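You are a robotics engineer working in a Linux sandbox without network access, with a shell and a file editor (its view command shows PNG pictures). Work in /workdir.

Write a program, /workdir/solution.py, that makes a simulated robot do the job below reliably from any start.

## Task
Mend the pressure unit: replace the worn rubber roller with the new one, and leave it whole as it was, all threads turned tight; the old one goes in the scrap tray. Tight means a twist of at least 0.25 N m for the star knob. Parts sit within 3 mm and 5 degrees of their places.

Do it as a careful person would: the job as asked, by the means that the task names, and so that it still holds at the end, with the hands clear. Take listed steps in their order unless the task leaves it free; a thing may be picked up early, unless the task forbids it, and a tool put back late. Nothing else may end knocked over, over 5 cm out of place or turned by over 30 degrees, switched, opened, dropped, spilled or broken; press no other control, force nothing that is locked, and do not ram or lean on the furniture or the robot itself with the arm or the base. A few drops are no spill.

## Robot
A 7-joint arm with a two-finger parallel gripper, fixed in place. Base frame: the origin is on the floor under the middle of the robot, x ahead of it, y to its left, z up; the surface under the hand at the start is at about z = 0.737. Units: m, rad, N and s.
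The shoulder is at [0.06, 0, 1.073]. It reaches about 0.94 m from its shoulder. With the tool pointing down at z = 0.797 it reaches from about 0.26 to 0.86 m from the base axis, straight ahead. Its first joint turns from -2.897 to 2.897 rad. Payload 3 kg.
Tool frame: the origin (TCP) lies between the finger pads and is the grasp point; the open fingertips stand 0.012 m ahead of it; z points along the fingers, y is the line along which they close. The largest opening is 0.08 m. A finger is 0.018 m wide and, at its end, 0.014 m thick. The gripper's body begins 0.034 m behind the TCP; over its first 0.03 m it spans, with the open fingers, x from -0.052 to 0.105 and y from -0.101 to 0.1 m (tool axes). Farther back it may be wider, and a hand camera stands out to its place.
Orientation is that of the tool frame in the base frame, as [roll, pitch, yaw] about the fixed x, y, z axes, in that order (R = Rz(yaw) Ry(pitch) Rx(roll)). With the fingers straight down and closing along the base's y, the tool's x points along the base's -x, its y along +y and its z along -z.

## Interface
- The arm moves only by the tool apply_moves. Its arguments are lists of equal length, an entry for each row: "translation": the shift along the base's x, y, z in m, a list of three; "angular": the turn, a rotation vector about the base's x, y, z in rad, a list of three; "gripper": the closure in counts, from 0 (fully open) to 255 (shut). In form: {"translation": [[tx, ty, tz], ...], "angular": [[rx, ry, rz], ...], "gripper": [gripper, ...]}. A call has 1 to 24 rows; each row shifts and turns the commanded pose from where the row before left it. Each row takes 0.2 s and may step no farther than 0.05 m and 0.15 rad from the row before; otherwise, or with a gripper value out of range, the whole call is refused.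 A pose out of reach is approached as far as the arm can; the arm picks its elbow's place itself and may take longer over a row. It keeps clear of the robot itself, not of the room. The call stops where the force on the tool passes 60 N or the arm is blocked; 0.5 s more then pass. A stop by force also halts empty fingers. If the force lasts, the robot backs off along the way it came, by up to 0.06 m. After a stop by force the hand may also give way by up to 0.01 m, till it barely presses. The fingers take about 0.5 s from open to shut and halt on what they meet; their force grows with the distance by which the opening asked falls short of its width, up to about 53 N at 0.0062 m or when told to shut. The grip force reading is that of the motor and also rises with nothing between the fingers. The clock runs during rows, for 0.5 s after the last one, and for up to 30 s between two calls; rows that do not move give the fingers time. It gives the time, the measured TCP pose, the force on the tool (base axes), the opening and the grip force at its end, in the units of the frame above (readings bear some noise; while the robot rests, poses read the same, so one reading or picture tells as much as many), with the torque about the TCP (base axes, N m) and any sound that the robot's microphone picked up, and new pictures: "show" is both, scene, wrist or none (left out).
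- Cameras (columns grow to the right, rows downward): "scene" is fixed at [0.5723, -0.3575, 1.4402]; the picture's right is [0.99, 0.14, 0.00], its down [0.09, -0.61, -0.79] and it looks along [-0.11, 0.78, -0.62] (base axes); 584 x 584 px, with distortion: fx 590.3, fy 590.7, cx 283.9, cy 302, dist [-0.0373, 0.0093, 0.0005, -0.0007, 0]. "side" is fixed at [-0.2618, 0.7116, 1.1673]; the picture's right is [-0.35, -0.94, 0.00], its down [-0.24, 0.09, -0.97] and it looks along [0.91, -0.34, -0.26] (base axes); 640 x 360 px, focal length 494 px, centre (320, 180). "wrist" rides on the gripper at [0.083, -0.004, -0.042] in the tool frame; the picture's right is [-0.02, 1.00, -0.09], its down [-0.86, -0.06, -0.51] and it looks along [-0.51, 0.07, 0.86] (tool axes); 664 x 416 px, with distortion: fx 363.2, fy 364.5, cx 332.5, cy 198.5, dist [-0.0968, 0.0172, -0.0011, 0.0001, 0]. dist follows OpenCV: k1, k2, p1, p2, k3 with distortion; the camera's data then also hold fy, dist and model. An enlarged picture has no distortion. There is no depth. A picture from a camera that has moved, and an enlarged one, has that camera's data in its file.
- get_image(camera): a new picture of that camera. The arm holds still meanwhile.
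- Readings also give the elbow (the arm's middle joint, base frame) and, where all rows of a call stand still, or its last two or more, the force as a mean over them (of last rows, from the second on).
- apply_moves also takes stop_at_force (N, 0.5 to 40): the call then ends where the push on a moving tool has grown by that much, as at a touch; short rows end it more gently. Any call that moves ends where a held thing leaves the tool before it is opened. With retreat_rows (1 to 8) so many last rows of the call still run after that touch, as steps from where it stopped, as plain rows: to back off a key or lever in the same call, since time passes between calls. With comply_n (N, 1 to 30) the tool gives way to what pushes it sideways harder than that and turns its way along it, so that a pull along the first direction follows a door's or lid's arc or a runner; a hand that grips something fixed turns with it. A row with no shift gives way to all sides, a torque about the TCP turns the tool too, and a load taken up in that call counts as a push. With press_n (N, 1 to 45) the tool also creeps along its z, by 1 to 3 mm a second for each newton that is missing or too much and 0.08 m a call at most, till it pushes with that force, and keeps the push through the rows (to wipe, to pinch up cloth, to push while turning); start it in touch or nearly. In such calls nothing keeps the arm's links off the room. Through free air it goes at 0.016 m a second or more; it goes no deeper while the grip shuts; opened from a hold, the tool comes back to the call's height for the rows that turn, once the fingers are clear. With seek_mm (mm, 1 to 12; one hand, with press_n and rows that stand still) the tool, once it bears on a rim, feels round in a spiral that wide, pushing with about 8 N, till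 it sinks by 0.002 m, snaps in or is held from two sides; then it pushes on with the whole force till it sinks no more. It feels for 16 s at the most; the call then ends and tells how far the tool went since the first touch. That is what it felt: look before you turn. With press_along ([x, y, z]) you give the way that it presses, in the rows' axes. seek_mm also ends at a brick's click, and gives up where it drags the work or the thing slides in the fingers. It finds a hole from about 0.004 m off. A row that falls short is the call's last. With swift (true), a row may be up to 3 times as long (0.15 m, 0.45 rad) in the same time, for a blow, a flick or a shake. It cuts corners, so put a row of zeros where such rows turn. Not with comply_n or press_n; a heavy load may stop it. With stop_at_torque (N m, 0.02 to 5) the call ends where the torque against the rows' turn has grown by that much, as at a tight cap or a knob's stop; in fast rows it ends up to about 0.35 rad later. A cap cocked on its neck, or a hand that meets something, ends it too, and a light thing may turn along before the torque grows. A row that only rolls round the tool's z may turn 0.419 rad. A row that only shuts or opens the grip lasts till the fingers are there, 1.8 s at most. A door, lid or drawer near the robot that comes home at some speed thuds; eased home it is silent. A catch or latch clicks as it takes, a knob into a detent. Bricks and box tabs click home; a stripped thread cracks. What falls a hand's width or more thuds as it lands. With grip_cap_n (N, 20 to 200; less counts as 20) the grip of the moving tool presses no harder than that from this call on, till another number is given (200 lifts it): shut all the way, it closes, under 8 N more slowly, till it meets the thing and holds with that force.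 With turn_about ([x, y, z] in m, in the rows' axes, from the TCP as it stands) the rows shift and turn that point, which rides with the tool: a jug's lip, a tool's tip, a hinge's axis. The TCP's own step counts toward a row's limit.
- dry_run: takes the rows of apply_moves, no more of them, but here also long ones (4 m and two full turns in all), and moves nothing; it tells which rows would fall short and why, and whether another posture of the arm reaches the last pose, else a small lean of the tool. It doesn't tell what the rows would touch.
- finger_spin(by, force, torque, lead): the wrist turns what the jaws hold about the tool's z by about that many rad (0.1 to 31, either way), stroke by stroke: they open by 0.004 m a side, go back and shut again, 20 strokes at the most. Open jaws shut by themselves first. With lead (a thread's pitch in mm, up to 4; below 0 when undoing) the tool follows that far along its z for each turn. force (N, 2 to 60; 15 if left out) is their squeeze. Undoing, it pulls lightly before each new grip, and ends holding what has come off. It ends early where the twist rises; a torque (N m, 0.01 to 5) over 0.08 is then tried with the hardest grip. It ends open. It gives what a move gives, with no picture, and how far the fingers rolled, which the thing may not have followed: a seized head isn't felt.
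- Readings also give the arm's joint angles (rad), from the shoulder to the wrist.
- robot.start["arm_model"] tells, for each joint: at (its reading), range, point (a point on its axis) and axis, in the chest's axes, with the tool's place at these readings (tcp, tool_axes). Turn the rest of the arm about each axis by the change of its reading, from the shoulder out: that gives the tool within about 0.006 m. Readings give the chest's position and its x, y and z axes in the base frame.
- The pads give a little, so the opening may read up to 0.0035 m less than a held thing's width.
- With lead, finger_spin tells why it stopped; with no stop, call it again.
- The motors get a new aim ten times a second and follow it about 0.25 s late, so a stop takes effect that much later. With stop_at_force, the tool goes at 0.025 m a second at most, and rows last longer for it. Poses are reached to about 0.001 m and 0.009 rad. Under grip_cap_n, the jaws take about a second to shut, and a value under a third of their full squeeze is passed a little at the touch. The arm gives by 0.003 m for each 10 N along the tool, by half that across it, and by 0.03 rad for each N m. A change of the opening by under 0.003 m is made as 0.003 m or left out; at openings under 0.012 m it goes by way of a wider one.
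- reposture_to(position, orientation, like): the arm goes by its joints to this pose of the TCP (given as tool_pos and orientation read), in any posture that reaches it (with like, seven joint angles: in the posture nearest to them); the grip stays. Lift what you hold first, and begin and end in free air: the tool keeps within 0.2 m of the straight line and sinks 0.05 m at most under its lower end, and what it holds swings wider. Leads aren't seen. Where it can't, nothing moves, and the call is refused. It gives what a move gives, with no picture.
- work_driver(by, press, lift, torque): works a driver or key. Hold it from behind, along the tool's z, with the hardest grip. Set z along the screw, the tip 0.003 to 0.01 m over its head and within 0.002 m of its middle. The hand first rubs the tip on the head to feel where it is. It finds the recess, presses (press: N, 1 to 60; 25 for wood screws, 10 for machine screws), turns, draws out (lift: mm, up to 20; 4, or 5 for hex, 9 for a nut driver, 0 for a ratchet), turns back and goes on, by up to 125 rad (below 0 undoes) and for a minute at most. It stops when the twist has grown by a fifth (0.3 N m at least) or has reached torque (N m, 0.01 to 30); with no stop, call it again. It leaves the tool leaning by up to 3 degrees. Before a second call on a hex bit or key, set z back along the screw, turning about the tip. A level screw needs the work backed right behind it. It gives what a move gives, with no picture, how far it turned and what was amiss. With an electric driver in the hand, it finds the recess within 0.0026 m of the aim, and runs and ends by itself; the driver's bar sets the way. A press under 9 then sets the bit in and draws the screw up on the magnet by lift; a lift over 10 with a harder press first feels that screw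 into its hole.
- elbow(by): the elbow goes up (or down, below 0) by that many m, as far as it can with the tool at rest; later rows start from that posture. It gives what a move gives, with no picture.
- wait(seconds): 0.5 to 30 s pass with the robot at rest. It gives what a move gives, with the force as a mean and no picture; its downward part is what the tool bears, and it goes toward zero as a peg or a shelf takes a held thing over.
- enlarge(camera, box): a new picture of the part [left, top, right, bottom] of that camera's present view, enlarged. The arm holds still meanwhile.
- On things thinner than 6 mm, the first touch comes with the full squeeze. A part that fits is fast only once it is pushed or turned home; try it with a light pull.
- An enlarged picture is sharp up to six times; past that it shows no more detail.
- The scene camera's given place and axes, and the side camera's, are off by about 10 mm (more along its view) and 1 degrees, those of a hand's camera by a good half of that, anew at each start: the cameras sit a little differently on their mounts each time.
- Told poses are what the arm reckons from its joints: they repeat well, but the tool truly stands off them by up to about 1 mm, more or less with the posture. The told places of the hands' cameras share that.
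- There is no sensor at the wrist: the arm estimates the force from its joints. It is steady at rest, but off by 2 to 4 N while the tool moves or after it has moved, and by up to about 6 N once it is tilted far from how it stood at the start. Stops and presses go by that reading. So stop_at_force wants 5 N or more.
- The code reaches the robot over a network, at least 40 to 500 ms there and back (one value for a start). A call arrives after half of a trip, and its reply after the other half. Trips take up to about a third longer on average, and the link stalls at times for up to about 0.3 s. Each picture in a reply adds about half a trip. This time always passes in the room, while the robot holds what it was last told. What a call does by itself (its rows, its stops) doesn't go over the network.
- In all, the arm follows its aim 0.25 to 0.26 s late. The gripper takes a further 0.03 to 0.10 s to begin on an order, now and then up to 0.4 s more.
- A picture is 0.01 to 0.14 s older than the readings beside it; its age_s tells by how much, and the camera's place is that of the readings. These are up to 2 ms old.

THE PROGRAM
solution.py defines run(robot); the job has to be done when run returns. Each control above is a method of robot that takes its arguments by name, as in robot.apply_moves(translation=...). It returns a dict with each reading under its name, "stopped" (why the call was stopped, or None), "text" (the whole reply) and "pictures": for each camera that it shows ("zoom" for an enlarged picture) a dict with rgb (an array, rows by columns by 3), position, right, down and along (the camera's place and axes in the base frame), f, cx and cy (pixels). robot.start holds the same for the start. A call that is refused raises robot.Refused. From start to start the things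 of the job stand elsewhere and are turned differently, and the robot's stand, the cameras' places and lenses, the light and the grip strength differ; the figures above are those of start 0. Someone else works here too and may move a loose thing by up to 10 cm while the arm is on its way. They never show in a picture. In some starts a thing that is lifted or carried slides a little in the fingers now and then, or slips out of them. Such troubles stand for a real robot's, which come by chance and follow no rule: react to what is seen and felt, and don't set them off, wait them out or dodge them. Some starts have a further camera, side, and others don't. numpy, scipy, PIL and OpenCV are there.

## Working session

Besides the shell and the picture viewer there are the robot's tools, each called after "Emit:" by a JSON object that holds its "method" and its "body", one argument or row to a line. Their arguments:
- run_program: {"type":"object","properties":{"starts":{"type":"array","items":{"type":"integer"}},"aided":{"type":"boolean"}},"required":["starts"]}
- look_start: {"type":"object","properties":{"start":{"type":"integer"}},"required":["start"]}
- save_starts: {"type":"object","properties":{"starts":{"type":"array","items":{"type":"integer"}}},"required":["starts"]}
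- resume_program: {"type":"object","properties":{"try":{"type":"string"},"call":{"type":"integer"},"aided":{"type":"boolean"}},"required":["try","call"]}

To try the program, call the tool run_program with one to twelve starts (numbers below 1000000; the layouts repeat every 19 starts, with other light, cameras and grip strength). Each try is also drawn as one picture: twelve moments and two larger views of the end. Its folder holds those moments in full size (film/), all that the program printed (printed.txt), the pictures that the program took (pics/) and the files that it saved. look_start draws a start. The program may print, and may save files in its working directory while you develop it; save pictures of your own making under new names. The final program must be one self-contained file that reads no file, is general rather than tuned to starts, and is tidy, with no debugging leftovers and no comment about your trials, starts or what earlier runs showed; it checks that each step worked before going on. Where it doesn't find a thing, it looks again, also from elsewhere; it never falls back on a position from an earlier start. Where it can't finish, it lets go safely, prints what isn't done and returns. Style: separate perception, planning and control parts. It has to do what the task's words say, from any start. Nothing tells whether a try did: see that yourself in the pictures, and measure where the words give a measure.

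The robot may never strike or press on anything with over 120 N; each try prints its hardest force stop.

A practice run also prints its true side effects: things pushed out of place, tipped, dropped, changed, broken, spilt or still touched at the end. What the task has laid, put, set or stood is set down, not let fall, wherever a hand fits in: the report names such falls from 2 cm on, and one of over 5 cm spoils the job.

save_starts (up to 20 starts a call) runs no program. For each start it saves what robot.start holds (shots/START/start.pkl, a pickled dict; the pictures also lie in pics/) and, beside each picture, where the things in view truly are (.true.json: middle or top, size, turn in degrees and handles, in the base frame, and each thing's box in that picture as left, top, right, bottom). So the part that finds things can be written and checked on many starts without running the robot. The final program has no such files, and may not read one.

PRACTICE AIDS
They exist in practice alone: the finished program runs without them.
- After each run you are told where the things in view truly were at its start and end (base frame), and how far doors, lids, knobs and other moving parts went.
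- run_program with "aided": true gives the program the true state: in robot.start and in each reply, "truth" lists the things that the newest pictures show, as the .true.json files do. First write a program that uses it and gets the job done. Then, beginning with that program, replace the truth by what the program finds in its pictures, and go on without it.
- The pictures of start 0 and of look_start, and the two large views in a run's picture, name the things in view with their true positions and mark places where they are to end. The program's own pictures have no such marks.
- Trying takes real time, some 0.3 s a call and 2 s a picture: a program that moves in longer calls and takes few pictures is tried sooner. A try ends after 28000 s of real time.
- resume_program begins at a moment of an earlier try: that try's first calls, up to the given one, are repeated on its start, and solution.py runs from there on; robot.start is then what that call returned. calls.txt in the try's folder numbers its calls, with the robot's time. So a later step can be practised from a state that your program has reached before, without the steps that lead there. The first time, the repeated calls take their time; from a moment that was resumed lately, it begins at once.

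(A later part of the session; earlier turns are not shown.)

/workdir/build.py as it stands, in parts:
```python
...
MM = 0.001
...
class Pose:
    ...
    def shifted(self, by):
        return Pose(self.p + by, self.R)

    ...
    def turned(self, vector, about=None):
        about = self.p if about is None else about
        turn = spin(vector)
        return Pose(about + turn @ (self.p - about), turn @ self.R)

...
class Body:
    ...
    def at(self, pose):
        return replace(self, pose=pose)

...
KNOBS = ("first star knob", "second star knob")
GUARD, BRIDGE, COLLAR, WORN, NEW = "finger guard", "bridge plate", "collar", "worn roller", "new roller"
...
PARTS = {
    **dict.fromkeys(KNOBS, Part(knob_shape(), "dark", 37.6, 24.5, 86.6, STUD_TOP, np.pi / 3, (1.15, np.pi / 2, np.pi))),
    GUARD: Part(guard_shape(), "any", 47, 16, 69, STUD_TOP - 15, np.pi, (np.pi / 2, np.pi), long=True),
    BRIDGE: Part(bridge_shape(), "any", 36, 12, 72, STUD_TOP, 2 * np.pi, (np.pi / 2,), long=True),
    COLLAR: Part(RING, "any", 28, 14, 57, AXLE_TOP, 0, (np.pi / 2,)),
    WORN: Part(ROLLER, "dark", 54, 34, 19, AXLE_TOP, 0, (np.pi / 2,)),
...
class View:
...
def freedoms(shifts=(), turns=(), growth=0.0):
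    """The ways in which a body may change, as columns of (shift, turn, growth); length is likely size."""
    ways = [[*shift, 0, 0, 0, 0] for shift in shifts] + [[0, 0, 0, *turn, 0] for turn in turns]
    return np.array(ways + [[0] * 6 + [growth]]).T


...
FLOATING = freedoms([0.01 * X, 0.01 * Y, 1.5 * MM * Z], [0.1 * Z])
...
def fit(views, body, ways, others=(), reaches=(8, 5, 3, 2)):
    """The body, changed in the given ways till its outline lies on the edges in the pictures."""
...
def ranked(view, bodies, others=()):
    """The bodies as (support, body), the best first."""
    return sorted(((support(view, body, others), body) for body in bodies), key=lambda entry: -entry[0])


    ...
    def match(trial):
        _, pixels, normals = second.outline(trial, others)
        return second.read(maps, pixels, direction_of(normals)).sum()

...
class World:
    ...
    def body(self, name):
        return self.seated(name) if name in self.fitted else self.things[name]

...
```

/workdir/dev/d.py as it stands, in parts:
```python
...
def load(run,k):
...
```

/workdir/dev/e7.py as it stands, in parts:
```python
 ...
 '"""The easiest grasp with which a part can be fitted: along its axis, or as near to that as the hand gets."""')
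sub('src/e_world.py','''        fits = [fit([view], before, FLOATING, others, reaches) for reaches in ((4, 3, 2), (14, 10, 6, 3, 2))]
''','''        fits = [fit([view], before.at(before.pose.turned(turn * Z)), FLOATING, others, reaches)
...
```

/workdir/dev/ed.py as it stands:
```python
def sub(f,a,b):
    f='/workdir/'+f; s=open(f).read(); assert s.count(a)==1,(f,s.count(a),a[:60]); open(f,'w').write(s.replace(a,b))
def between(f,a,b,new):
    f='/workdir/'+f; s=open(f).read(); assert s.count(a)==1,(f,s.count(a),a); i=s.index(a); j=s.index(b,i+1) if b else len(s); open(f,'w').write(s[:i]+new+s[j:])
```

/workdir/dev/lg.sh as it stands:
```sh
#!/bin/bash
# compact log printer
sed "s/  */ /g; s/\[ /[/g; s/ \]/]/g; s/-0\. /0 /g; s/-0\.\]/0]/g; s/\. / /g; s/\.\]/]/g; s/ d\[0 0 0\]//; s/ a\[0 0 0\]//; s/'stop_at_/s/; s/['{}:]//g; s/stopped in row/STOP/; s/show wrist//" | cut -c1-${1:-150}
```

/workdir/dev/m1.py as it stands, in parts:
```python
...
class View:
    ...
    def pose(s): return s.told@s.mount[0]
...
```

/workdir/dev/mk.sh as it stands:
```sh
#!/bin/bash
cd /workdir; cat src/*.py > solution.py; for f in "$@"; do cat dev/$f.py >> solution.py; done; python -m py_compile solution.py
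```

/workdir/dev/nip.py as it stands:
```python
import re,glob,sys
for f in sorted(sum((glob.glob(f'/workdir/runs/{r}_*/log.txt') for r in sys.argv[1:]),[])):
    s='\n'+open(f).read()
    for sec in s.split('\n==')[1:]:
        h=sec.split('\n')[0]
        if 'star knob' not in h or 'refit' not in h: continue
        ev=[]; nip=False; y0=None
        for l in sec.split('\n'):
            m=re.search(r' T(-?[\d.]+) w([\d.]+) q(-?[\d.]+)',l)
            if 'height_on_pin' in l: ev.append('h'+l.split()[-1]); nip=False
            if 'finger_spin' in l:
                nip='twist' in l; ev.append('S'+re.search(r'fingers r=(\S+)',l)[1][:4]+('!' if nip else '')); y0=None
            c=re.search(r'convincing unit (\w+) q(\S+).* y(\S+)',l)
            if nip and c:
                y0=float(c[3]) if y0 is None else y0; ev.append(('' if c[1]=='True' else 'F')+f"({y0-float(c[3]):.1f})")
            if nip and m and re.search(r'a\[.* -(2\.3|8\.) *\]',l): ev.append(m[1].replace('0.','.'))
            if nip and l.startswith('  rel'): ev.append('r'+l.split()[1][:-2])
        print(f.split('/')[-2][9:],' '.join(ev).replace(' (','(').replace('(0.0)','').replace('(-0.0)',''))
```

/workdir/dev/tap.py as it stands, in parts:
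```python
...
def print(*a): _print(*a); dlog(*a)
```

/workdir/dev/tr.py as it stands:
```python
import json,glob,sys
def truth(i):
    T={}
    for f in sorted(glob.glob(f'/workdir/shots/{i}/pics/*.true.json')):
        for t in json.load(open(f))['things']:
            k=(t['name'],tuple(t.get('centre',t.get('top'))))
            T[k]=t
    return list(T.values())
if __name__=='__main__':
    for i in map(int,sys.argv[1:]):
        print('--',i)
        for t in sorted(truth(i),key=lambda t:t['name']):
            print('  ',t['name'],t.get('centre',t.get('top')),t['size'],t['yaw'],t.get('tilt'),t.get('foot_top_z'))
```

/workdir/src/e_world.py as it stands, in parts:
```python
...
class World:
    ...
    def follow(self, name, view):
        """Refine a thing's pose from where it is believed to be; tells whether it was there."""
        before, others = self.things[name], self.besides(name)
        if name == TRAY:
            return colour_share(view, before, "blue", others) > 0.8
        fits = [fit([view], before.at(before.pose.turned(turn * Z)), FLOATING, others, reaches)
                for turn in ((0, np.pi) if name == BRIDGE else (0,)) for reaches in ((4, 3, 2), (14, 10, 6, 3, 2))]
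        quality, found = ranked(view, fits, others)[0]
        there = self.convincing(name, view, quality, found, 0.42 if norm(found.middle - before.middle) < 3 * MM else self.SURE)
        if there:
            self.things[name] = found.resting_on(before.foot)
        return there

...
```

View /workdir/view/a.png

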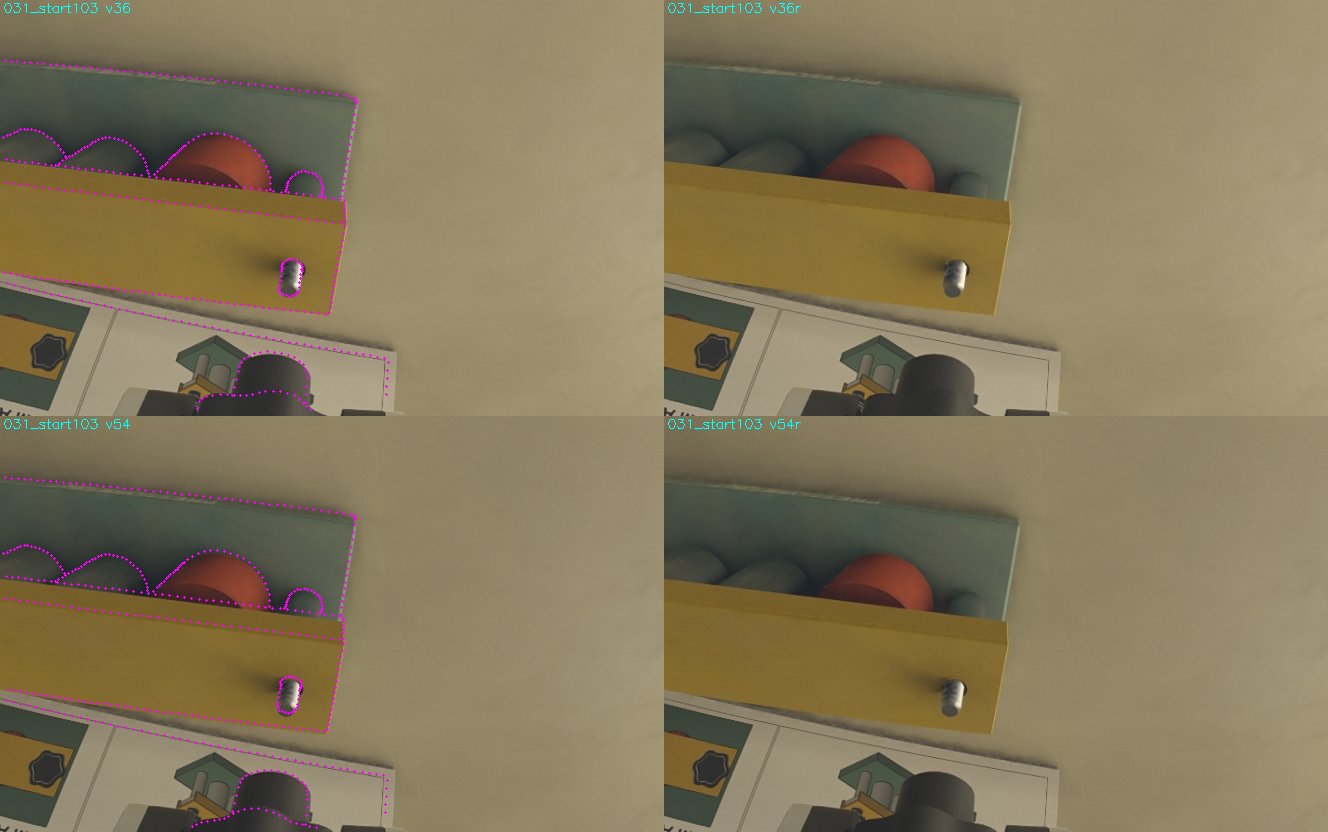

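```bash
cd /workdir/dev; cat > t20.py <<'E'
from d import *
import re
for f in sorted(glob.glob('/workdir/runs/0[123][0-9]_*/log.txt')):
    run=f.split('/')[-2]
    if run[:3] not in('014','019','023','030','031'): continue
    k=None; last=-9
    for l in open(f):
        m=re.match(r'  v(\d+) ?(.*)',l)
        if m: k=int(m[1]); tr=m[2]
        m=re.match(r'  \* see_load ([\d.]+) \[(.*?)\] \[(.*?)\]',l)
        if m:
            d=np.array(m[2].split(),float); a=np.array(m[3].split(),float)
            if abs(d[0])>1.2 or abs(a[1])>3:
                v=load(run,k); name,body,tool=v.holds,v.held,v.tool
                ahead, across, down = tool.R.T; axis = body.pose.R[:, 2]
                yaws, twist = (np.arange(3) * PARTS[name].symmetry / 3, 0.3) if name in KNOBS else ([0], 0.01)
                out=[]
                for play, pitches in ((0.3 * MM, [0]), (4 * MM, [0, -0.15, 0.15, -0.3, 0.3])):
                    ways = freedoms([play * ahead, 2 * MM * across, 4 * MM * down], [0.03 * across, twist * axis])
                    starts = [body.at(body.pose.turned(yaw * axis).turned(pitch * across, tool.p).shifted(sunk * down)) for sunk, pitch, yaw in product((0, 4 * MM, -4 * MM, 8 * MM), pitches, yaws)]
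                    q, seen = ranked(v, [fit([v], s, ways, (), (16, 12, 8, 5, 3, 2)) for s in starts])[0]
                    out.append(f"{q:.2f} {np.round((seen.pose.p-body.pose.p)@tool.R*1000,1)}")
                print(run,k,name[:8],m[1],d,a[1],'|',*out,tr[:50])
E
python t20.py; cat ../runs/0{23,30,31}_*/log.txt | grep see_load | awk '{print $3}' | cut -c1-3 | sort | uniq -c
```

```text
014_start23 22 bridge p 0.70 [-0.   0.1 -0.3] 4.5 | 0.70 [-0.   0.1 -0.3] 0.78 [ 0.5 -0.1  0.4] ['brass coll [-15.3 -24.6  18.9] t1', 'bridge pla 
019_start13 21 finger g 0.98 [-1.7 -0.6  2. ] -0.1 | 0.48 [-0.  -0.6  2.1] 0.98 [-1.7 -0.6  2. ] ['finger gua [-1.4 -0.   6. ] t0']
023_start106 14 finger g 0.91 [-2.  -0.2  3.4] 0.1 | 0.45 [ 0.  -0.2  3.4] 0.91 [-2.  -0.2  3.4] 
023_start106 35 finger g 0.93 [-1.3  0.   5. ] 0.1 | 0.47 [0.  0.  4.9] 0.93 [-1.3  0.   5. ] 
023_start108 12 second s 0.87 [ 2.3 -0.3 -1.8] 8.3 | 0.54 [ 0.  -0.3 -1.3] 0.87 [ 2.3 -0.3 -1.8] 
030_start103 36 first st 0.84 [ 4.4  0.5 -3.3] 8.5 | 0.52 [-0.  -0.4 -0.8] 0.84 [ 4.4  0.5 -3.3] 
031_start103 36 first st 0.71 [ 4.7  0.7 -3. ] 8.2 | 0.48 [-0.  -0.2 -0.8] 0.71 [ 4.7  0.7 -3. ] 
     14 0.5
     62 0.6
     38 0.7
     73 0.8
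     75 0.9
     81 1.0
      6 Non
```

```bash
cd /workdir; python - <<'E'
import sys; sys.path.insert(0,'dev')
from ed import *
sub('src/e_world.py','''    yaws, twist = (np.arange(3) * PARTS[name].symmetry / 3, 0.3) if name in KNOBS else ([0], 0.01)
    for play, pitches, enough in ((0.3 * MM, [0], 0.55),''','''    yaws, twist, fair = (np.arange(3) * PARTS[name].symmetry / 3, 0.3, 0.4) if name in KNOBS else ([0], 0.01, 0.55)
    for play, pitches, enough in ((0.3 * MM, [0], fair),''')
sub('src/e_world.py','''        fits = [fit([view], before.at(before.pose.turned(turn * Z)), FLOATING, others, reaches)
                for turn in ((0, np.pi) if name == BRIDGE else (0,)) for reaches''','''        turns = (0, np.pi) if name == BRIDGE else (0, 0.35, -0.35) if name in KNOBS else (0,)
        fits = [fit([view], before.at(before.pose.turned(turn * Z)), FLOATING, others, reaches)
                for turn in turns for reaches''')
E
dev/mk.sh tap
```

```text
(no output)
```

Emit:
{"method": "run_program", "body": {
  "starts": [107,238,195,118,119,120,121,122,123,125]
}}

```text
start 107: the program ran to its end; ended at 1101 s after 475 calls; force stops 0; side effects: none; picture: runs/039_start107/film.png
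truly, at the start (base frame, m): new roller middle [0.357, 0.59, 0.751], turned 162.0 degrees; steel roller middle [0.16, 0.696, 0.776], turned 6.0 degrees; steel roller middle [0.205, 0.701, 0.776], turned 6.0 degrees; bridge plate middle [0.152, 0.696, 0.808], turned 6.0 degrees; finger guard middle [0.152, 0.696, 0.808], turned 6.0 degrees; star knob middle [0.059, 0.686, 0.831], turned 125.0 degrees; star knob middle [0.245, 0.706, 0.83], turned 6.0 degrees; worn rubber roller middle [0.103, 0.69, 0.769], turned 6.0 degrees; scrap top [0.481, 0.695, 0.737], turned 3.0 degrees
truly, at the end (base frame, m): new roller middle [0.101, 0.697, 0.769], turned 112.0 degrees; steel roller middle [0.158, 0.698, 0.776], turned 1.0 degrees; steel roller middle [0.204, 0.699, 0.776], turned 1.0 degrees; bridge plate middle [0.151, 0.698, 0.807], turned 1.0 degrees; finger guard middle [0.15, 0.697, 0.807], turned 1.0 degrees; star knob middle [0.057, 0.697, 0.83], turned 45.0 degrees; star knob middle [0.244, 0.699, 0.83], turned 70.0 degrees; worn rubber roller middle [0.484, 0.687, 0.755], turned 63.0 degrees; scrap top [0.482, 0.696, 0.737], turned 3.0 degrees; scrap tray middle [0.482, 0.696, 0.748], turned 3.0 degrees; roller base middle [0.15, 0.698, 0.781], turned 1.0 degrees
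Trying again, as the finger guard slipped out of the fingers.
The unit is mended.
cpu 72 calls 474 pics 64

start 238: the program ran to its end; ended at 1033 s after 415 calls; force stops 0; side effects: none; picture: runs/039_start238/film.png
truly, at the start (base frame, m): new roller middle [0.462, 0.602, 0.748], turned -124.0 degrees; steel roller middle [0.269, 0.714, 0.773], turned -14.0 degrees; steel roller middle [0.312, 0.703, 0.773], turned -14.0 degrees; bridge plate middle [0.262, 0.715, 0.803], turned -14.0 degrees; finger guard middle [0.262, 0.715, 0.803], turned -14.0 degrees; star knob middle [0.174, 0.737, 0.825], turned -14.0 degrees; star knob middle [0.35, 0.694, 0.827], turned -160.0 degrees; worn rubber roller middle [0.215, 0.727, 0.766], turned -14.0 degrees; scrap top [0.587, 0.674, 0.735], turned -24.0 degrees
truly, at the end (base frame, m): new roller middle [0.214, 0.727, 0.766], turned 175.0 degrees; steel roller middle [0.268, 0.714, 0.773], turned -14.0 degrees; steel roller middle [0.311, 0.703, 0.773], turned -14.0 degrees; bridge plate middle [0.261, 0.715, 0.803], turned -14.0 degrees; finger guard middle [0.261, 0.715, 0.803], turned -14.0 degrees; star knob middle [0.173, 0.738, 0.825], turned 127.0 degrees; star knob middle [0.349, 0.693, 0.825], turned -24.0 degrees; worn rubber roller middle [0.592, 0.675, 0.752], turned 36.0 degrees; scrap top [0.588, 0.674, 0.735], turned -24.0 degrees; scrap tray middle [0.588, 0.674, 0.745], turned -24.0 degrees; roller base middle [0.261, 0.715, 0.777], turned -14.0 degrees; roller leaflet middle [0.402, 0.94, 0.864], turned -7.0 degrees
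The unit is mended.
cpu 72 calls 414 pics 55

start 195: the program ran to its end; ended at 1010 s after 452 calls; force stops 0; side effects: none; picture: runs/039_start195/film.png
truly, at the start (base frame, m): new roller middle [0.386, 0.622, 0.749], turned -45.0 degrees; steel roller middle [0.184, 0.614, 0.774], turned 3.0 degrees; steel roller middle [0.23, 0.617, 0.774], turned 3.0 degrees; bridge plate middle [0.176, 0.614, 0.806], turned 3.0 degrees; finger guard middle [0.176, 0.614, 0.806], turned 3.0 degrees; star knob middle [0.082, 0.609, 0.829], turned -161.0 degrees; star knob middle [0.27, 0.619, 0.828], turned 3.0 degrees; worn rubber roller middle [0.126, 0.611, 0.767], turned 3.0 degrees; scrap top [0.531, 0.594, 0.735], turned -11.0 degrees
truly, at the end (base frame, m): new roller middle [0.127, 0.61, 0.767], turned -76.0 degrees; steel roller middle [0.184, 0.613, 0.774], turned 3.0 degrees; steel roller middle [0.23, 0.615, 0.774], turned 3.0 degrees; bridge plate middle [0.177, 0.613, 0.806], turned 3.0 degrees; finger guard middle [0.177, 0.613, 0.806], turned 3.0 degrees; star knob middle [0.083, 0.607, 0.828], turned 63.0 degrees; star knob middle [0.27, 0.617, 0.828], turned 111.0 degrees; worn rubber roller middle [0.536, 0.607, 0.754], turned 49.0 degrees; scrap top [0.531, 0.595, 0.735], turned -11.0 degrees; scrap tray middle [0.531, 0.595, 0.747], turned -11.0 degrees; roller base middle [0.177, 0.612, 0.779], turned 3.0 degrees; roller leaflet middle [0.289, 0.93, 0.864], turned 11.0 degrees
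The unit is mended.
cpu 68 calls 452 pics 64

start 118: the program ran to its end; ended at 1173 s after 472 calls; force stops 0; side effects: none; picture: runs/039_start118/film.png
truly, at the start (base frame, m): new roller middle [0.409, 0.559, 0.753], turned -85.0 degrees; steel roller middle [0.185, 0.62, 0.777], turned -7.0 degrees; steel roller middle [0.229, 0.615, 0.777], turned -7.0 degrees; bridge plate middle [0.177, 0.621, 0.808], turned -7.0 degrees; finger guard middle [0.177, 0.621, 0.808], turned -7.0 degrees; star knob middle [0.086, 0.632, 0.832], turned -35.0 degrees; star knob middle [0.268, 0.61, 0.83], turned -7.0 degrees; worn rubber roller middle [0.129, 0.627, 0.771], turned -7.0 degrees; scrap top [0.522, 0.614, 0.739], turned 10.0 degrees
truly, at the end (base frame, m): new roller middle [0.13, 0.629, 0.771], turned -115.0 degrees; steel roller middle [0.186, 0.623, 0.777], turned -6.0 degrees; steel roller middle [0.23, 0.618, 0.777], turned -6.0 degrees; bridge plate middle [0.179, 0.623, 0.808], turned -6.0 degrees; finger guard middle [0.179, 0.623, 0.808], turned -6.0 degrees; star knob middle [0.087, 0.633, 0.83], turned 120.0 degrees; star knob middle [0.269, 0.614, 0.83], turned 47.0 degrees; worn rubber roller middle [0.524, 0.617, 0.757], turned 41.0 degrees; scrap top [0.523, 0.615, 0.739], turned 10.0 degrees; scrap tray middle [0.523, 0.615, 0.751], turned 10.0 degrees; roller leaflet middle [0.324, 0.799, 0.868], turned 2.0 degrees; roller base middle [0.178, 0.623, 0.782], turned -6.0 degrees
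The unit is mended.
cpu 66 calls 472 pics 63

start 119: the program ran to its end; ended at 975 s after 430 calls; force stops 0; side effects: none; picture: runs/039_start119/film.png
truly, at the start (base frame, m): new roller middle [0.386, 0.622, 0.749], turned -45.0 degrees; steel roller middle [0.184, 0.614, 0.774], turned 3.0 degrees; steel roller middle [0.23, 0.617, 0.774], turned 3.0 degrees; bridge plate middle [0.176, 0.614, 0.806], turned 3.0 degrees; finger guard middle [0.176, 0.614, 0.806], turned 3.0 degrees; star knob middle [0.082, 0.609, 0.829], turned -161.0 degrees; star knob middle [0.27, 0.619, 0.828], turned 3.0 degrees; worn rubber roller middle [0.126, 0.611, 0.767], turned 3.0 degrees; scrap top [0.531, 0.594, 0.735], turned -11.0 degrees
truly, at the end (base frame, m): new roller middle [0.126, 0.61, 0.767], turned -75.0 degrees; steel roller middle [0.184, 0.614, 0.774], turned 3.0 degrees; steel roller middle [0.229, 0.616, 0.774], turned 3.0 degrees; bridge plate middle [0.175, 0.613, 0.806], turned 3.0 degrees; finger guard middle [0.176, 0.613, 0.806], turned 3.0 degrees; star knob middle [0.082, 0.608, 0.828], turned -45.0 degrees; star knob middle [0.269, 0.619, 0.828], turned 105.0 degrees; worn rubber roller middle [0.536, 0.608, 0.754], turned 48.0 degrees; scrap top [0.531, 0.595, 0.735], turned -11.0 degrees; scrap tray middle [0.531, 0.595, 0.747], turned -11.0 degrees; roller base middle [0.176, 0.613, 0.779], turned 3.0 degrees; roller leaflet middle [0.289, 0.93, 0.864], turned 11.0 degrees
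The unit is mended.
cpu 69 calls 430 pics 61

start 120: the program ran to its end; ended at 985 s after 429 calls; force stops 0; side effects: none; picture: runs/039_start120/film.png
truly, at the start (base frame, m): new roller middle [0.277, 0.445, 0.756], turned -112.0 degrees; steel roller middle [0.116, 0.562, 0.781], turned 10.0 degrees; steel roller middle [0.161, 0.57, 0.781], turned 10.0 degrees; bridge plate middle [0.109, 0.56, 0.812], turned 10.0 degrees; finger guard middle [0.109, 0.56, 0.812], turned 10.0 degrees; star knob middle [0.017, 0.544, 0.835], turned 10.0 degrees; star knob middle [0.2, 0.577, 0.836], turned 90.0 degrees; worn rubber roller middle [0.06, 0.552, 0.774], turned 10.0 degrees; scrap top [0.429, 0.581, 0.743], turned -5.0 degrees
truly, at the end (base frame, m): new roller middle [0.059, 0.556, 0.774], turned -157.0 degrees; steel roller middle [0.116, 0.566, 0.781], turned 10.0 degrees; steel roller middle [0.161, 0.574, 0.781], turned 10.0 degrees; finger guard middle [0.109, 0.565, 0.812], turned 10.0 degrees; star knob middle [0.017, 0.549, 0.835], turned -171.0 degrees; star knob middle [0.2, 0.581, 0.835], turned 143.0 degrees; worn rubber roller middle [0.43, 0.595, 0.761], turned 55.0 degrees; scrap top [0.429, 0.582, 0.743], turned -5.0 degrees; scrap tray middle [0.429, 0.582, 0.754], turned -5.0 degrees; roller leaflet middle [0.164, 0.842, 0.871], turned -18.0 degrees; roller base middle [0.108, 0.565, 0.786], turned 10.0 degrees
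The unit is mended.
cpu 72 calls 428 pics 59

start 121: the program ran to its end; ended at 1191 s after 445 calls; force stops 0; side effects: none; picture: runs/039_start121/film.png
truly, at the start (base frame, m): new roller middle [0.713, 0.338, 0.752], turned -115.0 degrees; steel roller middle [0.475, 0.426, 0.777], turned -36.0 degrees; steel roller middle [0.513, 0.398, 0.777], turned -36.0 degrees; bridge plate middle [0.468, 0.43, 0.809], turned -36.0 degrees; finger guard middle [0.468, 0.43, 0.809], turned -36.0 degrees; star knob middle [0.391, 0.486, 0.833], turned 91.0 degrees; star knob middle [0.546, 0.374, 0.832], turned -36.0 degrees; worn rubber roller middle [0.427, 0.46, 0.77], turned -36.0 degrees; scrap top [0.725, 0.173, 0.737], turned -45.0 degrees; roller base middle [0.468, 0.43, 0.782], turned -36.0 degrees
truly, at the end (base frame, m): new roller middle [0.425, 0.461, 0.77], turned -175.0 degrees; steel roller middle [0.473, 0.426, 0.777], turned -36.0 degrees; steel roller middle [0.511, 0.399, 0.777], turned -36.0 degrees; bridge plate middle [0.466, 0.431, 0.809], turned -36.0 degrees; finger guard middle [0.466, 0.432, 0.809], turned -36.0 degrees; star knob middle [0.389, 0.487, 0.832], turned 106.0 degrees; star knob middle [0.544, 0.375, 0.832], turned 138.0 degrees; worn rubber roller middle [0.736, 0.185, 0.756], turned 15.0 degrees; scrap top [0.726, 0.173, 0.737], turned -45.0 degrees; scrap tray middle [0.726, 0.173, 0.748], turned -45.0 degrees; roller base middle [0.466, 0.431, 0.782], turned -36.0 degrees
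The unit is mended.
cpu 71 calls 445 pics 65

start 122: the program ran to its end; ended at 1002 s after 465 calls; force stops 0; side effects: none; picture: runs/039_start122/film.png
truly, at the start (base frame, m): new roller middle [0.414, 0.423, 0.751], turned 93.0 degrees; steel roller middle [0.175, 0.543, 0.776], turned -3.0 degrees; steel roller middle [0.221, 0.541, 0.776], turned -3.0 degrees; bridge plate middle [0.168, 0.544, 0.807], turned -3.0 degrees; finger guard middle [0.168, 0.544, 0.807], turned -3.0 degrees; star knob middle [0.075, 0.548, 0.829], turned 114.0 degrees; star knob middle [0.26, 0.539, 0.829], turned -3.0 degrees; worn rubber roller middle [0.119, 0.546, 0.769], turned -3.0 degrees; scrap top [0.521, 0.495, 0.737], turned -7.0 degrees
truly, at the end (base frame, m): new roller middle [0.119, 0.546, 0.769], turned 48.0 degrees; steel roller middle [0.176, 0.543, 0.776], turned -3.0 degrees; steel roller middle [0.221, 0.541, 0.776], turned -3.0 degrees; bridge plate middle [0.168, 0.544, 0.807], turned -3.0 degrees; finger guard middle [0.169, 0.544, 0.807], turned -3.0 degrees; star knob middle [0.076, 0.548, 0.829], turned 136.0 degrees; star knob middle [0.261, 0.54, 0.829], turned 6.0 degrees; worn rubber roller middle [0.523, 0.488, 0.755], turned 38.0 degrees; scrap top [0.521, 0.495, 0.737], turned -7.0 degrees; scrap tray middle [0.521, 0.495, 0.749], turned -7.0 degrees; roller base middle [0.168, 0.544, 0.78], turned -3.0 degrees; roller leaflet middle [0.22, 0.755, 0.866], turned -9.0 degrees
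Trying again, as the collar slipped out of the fingers.
Trying again, as the finger guard slipped out of the fingers.
The unit is mended.
cpu 75 calls 465 pics 67

start 123: the program ran to its end; ended at 1116 s after 479 calls; force stops 0; side effects: none; picture: runs/039_start123/film.png
truly, at the start (base frame, m): new roller middle [0.76, 0.377, 0.761], turned 130.0 degrees; steel roller middle [0.608, 0.437, 0.786], turned -45.0 degrees; steel roller middle [0.641, 0.404, 0.786], turned -45.0 degrees; bridge plate middle [0.602, 0.442, 0.819], turned -45.0 degrees; finger guard middle [0.602, 0.442, 0.819], turned -45.0 degrees; star knob middle [0.534, 0.51, 0.842], turned 109.0 degrees; star knob middle [0.67, 0.375, 0.842], turned -45.0 degrees; worn rubber roller middle [0.566, 0.478, 0.779], turned -45.0 degrees; scrap top [0.85, 0.269, 0.746], turned 130.0 degrees
truly, at the end (base frame, m): new roller middle [0.566, 0.478, 0.779], turned 85.0 degrees; steel roller middle [0.608, 0.437, 0.786], turned -45.0 degrees; steel roller middle [0.641, 0.403, 0.786], turned -45.0 degrees; bridge plate middle [0.603, 0.442, 0.819], turned -45.0 degrees; finger guard middle [0.603, 0.442, 0.819], turned -45.0 degrees; star knob middle [0.535, 0.51, 0.842], turned 56.0 degrees; star knob middle [0.67, 0.374, 0.842], turned -53.0 degrees; worn rubber roller middle [0.848, 0.265, 0.765], turned 11.0 degrees; scrap top [0.851, 0.269, 0.746], turned 130.0 degrees; scrap tray middle [0.851, 0.269, 0.757], turned 130.0 degrees; roller base middle [0.602, 0.442, 0.791], turned -45.0 degrees; roller leaflet middle [0.946, 0.617, 0.875], turned -50.0 degrees
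The unit is mended.
cpu 69 calls 479 pics 64

start 125: the program ran to its end; ended at 1209 s after 443 calls; force stops 0; side effects: none; picture: runs/039_start125/film.png
truly, at the start (base frame, m): new roller middle [0.184, -0.463, 0.756], turned -77.0 degrees; steel roller middle [0.37, -0.437, 0.781], turned -123.0 degrees; steel roller middle [0.346, -0.475, 0.781], turned -123.0 degrees; bridge plate middle [0.374, -0.431, 0.812], turned -123.0 degrees; finger guard middle [0.374, -0.431, 0.812], turned -123.0 degrees; star knob middle [0.424, -0.353, 0.834], turned -123.0 degrees; star knob middle [0.325, -0.508, 0.834], turned 34.0 degrees; worn rubber roller middle [0.401, -0.39, 0.774], turned -123.0 degrees; scrap top [0.17, -0.665, 0.743], turned -132.0 degrees; roller base middle [0.374, -0.431, 0.785], turned -123.0 degrees; roller leaflet middle [0.598, -0.495, 0.871], turned -124.0 degrees; scrap tray middle [0.17, -0.665, 0.754], turned -132.0 degrees
truly, at the end (base frame, m): new roller middle [0.402, -0.391, 0.774], turned -121.0 degrees; steel roller middle [0.372, -0.439, 0.781], turned -122.0 degrees; steel roller middle [0.348, -0.477, 0.781], turned -122.0 degrees; bridge plate middle [0.376, -0.433, 0.812], turned -122.0 degrees; finger guard middle [0.376, -0.432, 0.812], turned -122.0 degrees; star knob middle [0.425, -0.355, 0.834], turned -116.0 degrees; star knob middle [0.327, -0.51, 0.834], turned -145.0 degrees; worn rubber roller middle [0.181, -0.676, 0.76], turned -87.0 degrees; scrap top [0.171, -0.666, 0.743], turned -132.0 degrees; scrap tray middle [0.171, -0.666, 0.754], turned -132.0 degrees; roller base middle [0.376, -0.433, 0.785], turned -122.0 degrees
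Trying again, as the unit could not be measured.
Trying again, as the unit could not be measured.
The unit is mended.
cpu 138 calls 443 pics 72
```

```bash
cd /workdir; python dev/nip.py 039; cat runs/039_start125/log.txt | dev/lg.sh 170 | sed 's/F\[[^]]*\]//' | grep -v '^ v' | grep -v ' n1 ' | head -36; grep -c "out of re" runs/039_*/log.txt | tr '\n' ' '; grep -h reposture runs/039_*/log.txt | dev/lg.sh 400 | sed 's/position.*->//' | cut -c1-120
```

```text
107 h7.13 S12.5 h4.7 S12.5 h2.36 S12.5 h-0.11 S1.51! .47 .22(0.2) .37(0.5) .41(0.7) .77(1.7)(1.6) h-0.36
107 h7.18 S12.5 h5.19 S12.5 h2.69 S12.5 h0.29 S1.50! -.02 -.47(0.4) -.27(0.7) -.42(0.9) .42(1.4) .59(1.8)(2.0) h0.06
118 h7.89 S12.5 h5.58 S12.5 h3.15 S12.5 h0.68 S5.69! .01 .19 .4 .34 .32 .45(0.1) .37(0.1) .58(0.1)(0.1) h-0.27
118 h7.36 S12.5 h5.21 S12.5 h2.74 S12.5 h0.6 S5.84! .44 .28(-0.1) .58(-0.1) .55(-0.1)(-0.5) h-0.98
119 h5.44 S12.5 h3.14 S12.5 h0.77 S8.83! .38 .5 -.13 .72 .22(0.1) .11 .56 .8 h-0.96
119 h6.13 S12.5 h3.81 S12.5 h1.45 S8.67! .24 .69 .45(0.1) .73(0.3) h-0.38
120 h5.38 S12.5 h3.17 S12.5 h0.82 S7.47! .57 .53(0.3) .51(0.4) .52(0.5)(0.4) h-0.81
120 h5.33 S12.5 h3.07 S12.5 hNone hNone h2.91 S7.64! .59 .47 .63(0.1) -.07(0.2) .79(0.6)(0.5) h-0.88
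121 h7.04 S12.5 h4.14 S12.5 h2.03 S11.8! .09 .49 .46(0.1) .09(0.1) .58(-0.4) .11(-0.4) .36(-0.3) .09(-0.3) .24(-0.3) .81(-0.3) .4(-0.4)(0.4) h-0.42
121 h6.81 S12.5 h4.45 S12.5 h1.93 S11.7! -.12 .37 -.13(-0.1) .36(-0.1) .61(-0.1) .41(-0.1)(-0.2) h-0.64
122 h5.0 S12.5 h2.7 S12.5 h0.72 S6.12! -.01 .31 .37 .36 .56 .53(0.1)(0.3) h-1.34
122 h4.84 S12.5 h2.33 S12.5 h0.25 S6.47! .32 .45(0.1) .37(0.1) .33(0.1) .28 .47(-0.1) .52 .5(-0.1) h-0.81
123 h6.71 S12.5 h4.02 S12.5 h1.53 S11.7! .34 .57(0.1) .6(0.1) .75(0.1)(0.1) h-0.53
123 h6.94 S12.5 h4.61 S12.5 h2.13 S11.7! .37 -.13(0.4) .27(0.5) -.23(0.5) .17(0.5) .52(0.5) .01(0.5) .6(0.6) .17(0.5) .79(0.4)(0.2) h-0.38
125 h5.38 S12.5 h3.06 S12.5 h0.58 S5.58! .21 .43(0.1) .41(0.2) .6(0.2)(0.3) h-0.41
125 h4.48 S12.5 h2.09 S12.5 h-0.27 S5.58! .02 .42 .12 .73 .44(0.1) .2(0.2)(0.2) h-1.14
195 h4.79 S12.5 h2.35 S12.5 h-0.05 S8.83! .62 .43(-0.3) .84(-0.3) .08(-0.3) .82(-0.3) h-1.69
195 h4.66 S12.5 h2.15 S12.5 h-0.06 S9.00! .19 .28(0.5) .75(0.5) .79(0.6)(0.3) h-1.26
238 h5.65 S12.5 h3.6 S12.5 h0.98 S8.5! .01 .72(0.1) .49(0.2) .3(0.2)(0.1) h-0.04
238 h5.9 S12.5 h3.7 S12.5 h1.53 S8.22! .72 .65 .79(-0.1)(-0.2) h-0.15
== survey call 0 t 0
 #1 t18 n8 d[-1.8 128.3 31.8] a[0 0 -52.5] g0 -> p[280 -317.3 1099.2] y127.3  T0.1 w80.0 q-0.11 e3
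 #3 t39 n11 d[97.9 -27.2 -151.6] a[-10.9 -2.1 -52.4] g0 -> p[379 -344.7 948.2] y75.2  T0.02 w80.0 q1.22 e2
 #5 t44 n8 d[-26.8 -67.2 15.8] a[19.1 3.6 51.6] g0 -> p[350.7 -412.4 963.7] y126.6  T0.05 w80.0 q0.01 e-1
 #7 t49 n5 d[-51.5 69.6 -33.4] a[-25.3 -18.7 0] g0 -> p[300.3 -343 930.4] y126.5  T0.29 w80.0 q-0.37 e2
 #9 t55 n9 d[-15.7 -101.3 9.6] a[2 5.1 63] g0 -> p[284 -444.4 939.7] y-170.3  T0.33 w80.0 q-1.71 e-0
 #11 t61 n9 d[72.7 -31.9 14.6] a[-6.8 8.6 57.3] g0 -> p[356.4 -476.7 953.8] y-113.0  T0.11 w80.0 q-2.29 e0
 #13 t65 n7 d[51 -6.3 -6.6] a[5.6 0 45.8] g0 -> p[407.7 -482.8 948.4] y-67.2  T0.11 w80.0 q-2.94 e-1
Trying again, as the unit could not be measured.
 #15 t69 n2 g0 -> p[407.5 -483 948.6] y-67.4  T0.12 w80.0 q-2.94 e-1
 #17 t72 n2 g0 -> p[407.2 -484.4 948.6] y-67.4  T0.28 w80.0 q-2.94 e-1
 #18 t90 n13 d[-54.4 70.9 151.2] a[-4.4 1 -70.8] g0 -> p[353.3 -412.6 1099.2] y-138.3  T0.28 w80.0 q-1.77 e-0
 #19 t93 n12 d[-72.6 94.6 0] a[0.6 5.7 -94.4] g0 -> p[280.8 -318.4 1099.8] y127.4  T0.06 w80.0 q-0.16 e4
 #21 t113 n11 d[98.3 -27.1 -151.6] a[-10.9 -2.1 -52.4] g0 -> p[379.6 -345.5 947.6] y75.0  T0.22 w80.0 q1.21 e2
 #23 t118 n8 d[-26.8 -67.2 15.8] a[19.1 3.6 51.6] g0 -> p[352 -412.6 964] y126.7  T0.01 w80.0 q0.02 e-1
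 #25 t122 n5 d[-51.5 69.5 -33.4] a[-25.3 -18.8 0] g0 -> p[300.3 -342.9 930.4] y126.8  T0.21 w80.0 q-0.48 e3
 #27 t128 n9 d[-15.6 -101.3 9.6] a[2 5.1 63] g0 -> p[285.2 -444.9 940.2] y-170.2  T0.29 w80.0 q-1.71 e-1
 #29 t133 n9 d[72.7 -31.8 14.6] a[-6.8 8.6 57.3] g0 -> p[358.5 -476.5 954.5] y-113.1  T0.16 w80.0 q-2.23 e-1
 #31 t137 n7 d[51 -6.3 -6.6] a[5.6 0 45.8] g0 -> p[409.6 -482.2 948.3] y-67.0  T0.35 w80.0 q-2.89 e-2
Trying again, as the unit could not be measured.
 #33 t141 n2 g0 -> p[409.4 -482.3 948.3] y-67.1  T0.36 w80.0 q-2.89 e-2
 #35 t143 n2 g0 -> p[409.9 -483.4 948.4] y-67.1  T0.34 w80.0 q-2.89 e-2
 #36 t160 n13 d[-55.2 70.7 151.5] a[-4.4 1 -70.9] g0 -> p[355.2 -412.5 1100.1] y-138.2  T0.21 w80.0 q-1.78 e0
 #37 t164 n12 d[-73.7 94.2 0] a[0.5 5.7 -94.6] g0 -> p[281.7 -318.2 1100] y127.4  T0.19 w80.0 q-0.24 e7
 #39 t182 n11 d[98 -26.9 -151.6] a[-10.9 -2.1 -52.4] g0 -> p[380.4 -343.4 948.6] y75.2  T-0.12 w80.0 q1.11 e5
 #41 t187 n8 d[-26.8 -67.2 15.8] a[19.1 3.6 51.6] g0 -> p[353.7 -411.3 963.9] y126.9  T0.15 w80.0 q0.06 e-3
 #43 t192 n5 d[-51.5 69.5 -33.4] a[-25.3 -18.8 0] g0 -> p[301.1 -341.4 930.4] y127.0  T0.23 w80.0 q-0.61 e5
 #45 t197 n9 d[-15.6 -101.3 9.6] a[2 5.1 63] g0 -> p[285.8 -444 940.1] y-170.0  T0.11 w80.0 q-1.69 e-1
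 #47 t202 n9 d[72.7 -31.8 14.6] a[-6.8 8.6 57.3] g0 -> p[359.4 -475.4 954.6] y-112.8  T0.21 w80.0 q-2.19 e-3
 #49 t206 n7 d[51 -6.3 -6.6] a[5.6 0 45.8] g0 -> p[410.3 -481.3 948] y-67.3  T0.25 w80.0 q-2.81 e-5
 * calibrate [-5.1 6.8 3.2] [-8.2 2.1 2.9] [373.8 -430.7 738.6] y57.04 t0.0 s0.935 [0.62, 0.68, 0.72, 0.65, 0.66, 0.57]
 * read_build -52 [373.8 -430.7 738.6] y-122.96 t0.0 s0.935 None
 #51 t216 n21 d[-92.9 323.2 114.1] a[-5.9 6.5 -141.7] g0 -> p[316 -157 1061.9] y151.1  T0.04 w80.0 q-0.61 e22
 #53 t220 n11 d[-174.5 -266.5 0] a[0 0 -48.5] g0 -> p[141.7 -424.1 1062.5] y102.7  T0.17 w80.0 q-0.30 e10
 * calibrate [-5.5 7.1 3.5] [-6.8 3.5 1.7] [373.8 -430.6 738.6] y-122.87 t0.0 s0.935 [0.76, 0.79, 0.85, 0.9, 0.88, 0.82, 0.79, 0.8]
 * seek_leaflet [535.7 -453.4 738.6] y-122.96 t0.0 s1.000
runs/039_start107/log.txt:0 runs/039_start118/log.txt:0 runs/039_start119/log.txt:0 runs/039_start120/log.txt:0 runs/039_start121/log.txt:0 runs/039_start122/log.txt:0 runs/039_start123/log.txt:0 runs/039_start125/log.txt:0 runs/039_start195/log.txt:0 runs/039_start238/log.txt:0  #2 t24 n0 d[0] a[0] g0  p[-301.2 296 1766.6] y-14.4 F[0.4 -0.1 1] T-0.23 w80.0 q0.00 reposture_to e6
 #3 t27 n0 d[0] a[0] g0  p[225.7 261.6 1848.8] y-117.8 F[0.4 -1.1 3.9] T-0.01 w80.0 q-0.02 reposture_to e0
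 #4 t30 n0 d[0] a[0] g0  p[304.7 386.2 1106.5] y-122.3 F[0.2 -0.5 2] T-0.1 w80.0 q-0.01 reposture_to e0
 #2 t17 n0 d[0] a[0] g0  p[324.8 373.1 1107.9] y-125.6 F[-0.3 1.6 -0.1] T-0.2 w80.0 q0.01 reposture_to e-0
 #2 t26 n0 d[0] a[0] g0  p[-256.7 318.2 1778.2] y-18.8 F[-3.1 -0.9 0.1] T-0.44 w80.1 q0.01 reposture_to e6
 #3 t28 n0 d[0] a[0] g0  p[218.4 266.7 1849.2] y-122.4 F[-2.8 -0.1 -0.1] T-0.39 w80.1 q-0.00 reposture_to e0
 #4 t32 n0 d[0] a[0] g0  p[292.9 394 1107.5] y-120.8 F[0.8 0.1 1.1] T0.07 w80.1 q-0.01 reposture_to e0
 #2 t22 n0 d[0] a[0] g0  p[313 380.7 1107.8] y-123.8 F[1 1 -2.5] T-0.11 w80.2 q0.00 reposture_to e0
 #2 t23 n0 d[0] a[0] g0  p[341.1 360.6 1107.4] y-128.1 F[-1.1 1.2 -0.7] T0.16 w80.0 q-0.01 reposture_to e0
 #2 t26 n0 d[0] a[0] g0  p[-218.9 327 1789.4] y-21.2 F[-3.7 0 2.9] T-0.49 w79.9 q0.00 reposture_to e6
 #3 t28 n0 d[0] a[0] g0  p[258.6 237.1 1849] y-132.6 F[-3 -1 1.6] T-0.36 w79.9 q-0.01 reposture_to e0
 #4 t31 n0 d[0] a[0] g0  p[352.8 351.5 1107.7] y-129.7 F[-0.1 -0.1 -0.1] T0.15 w79.9 q-0.01 reposture_to e0
```

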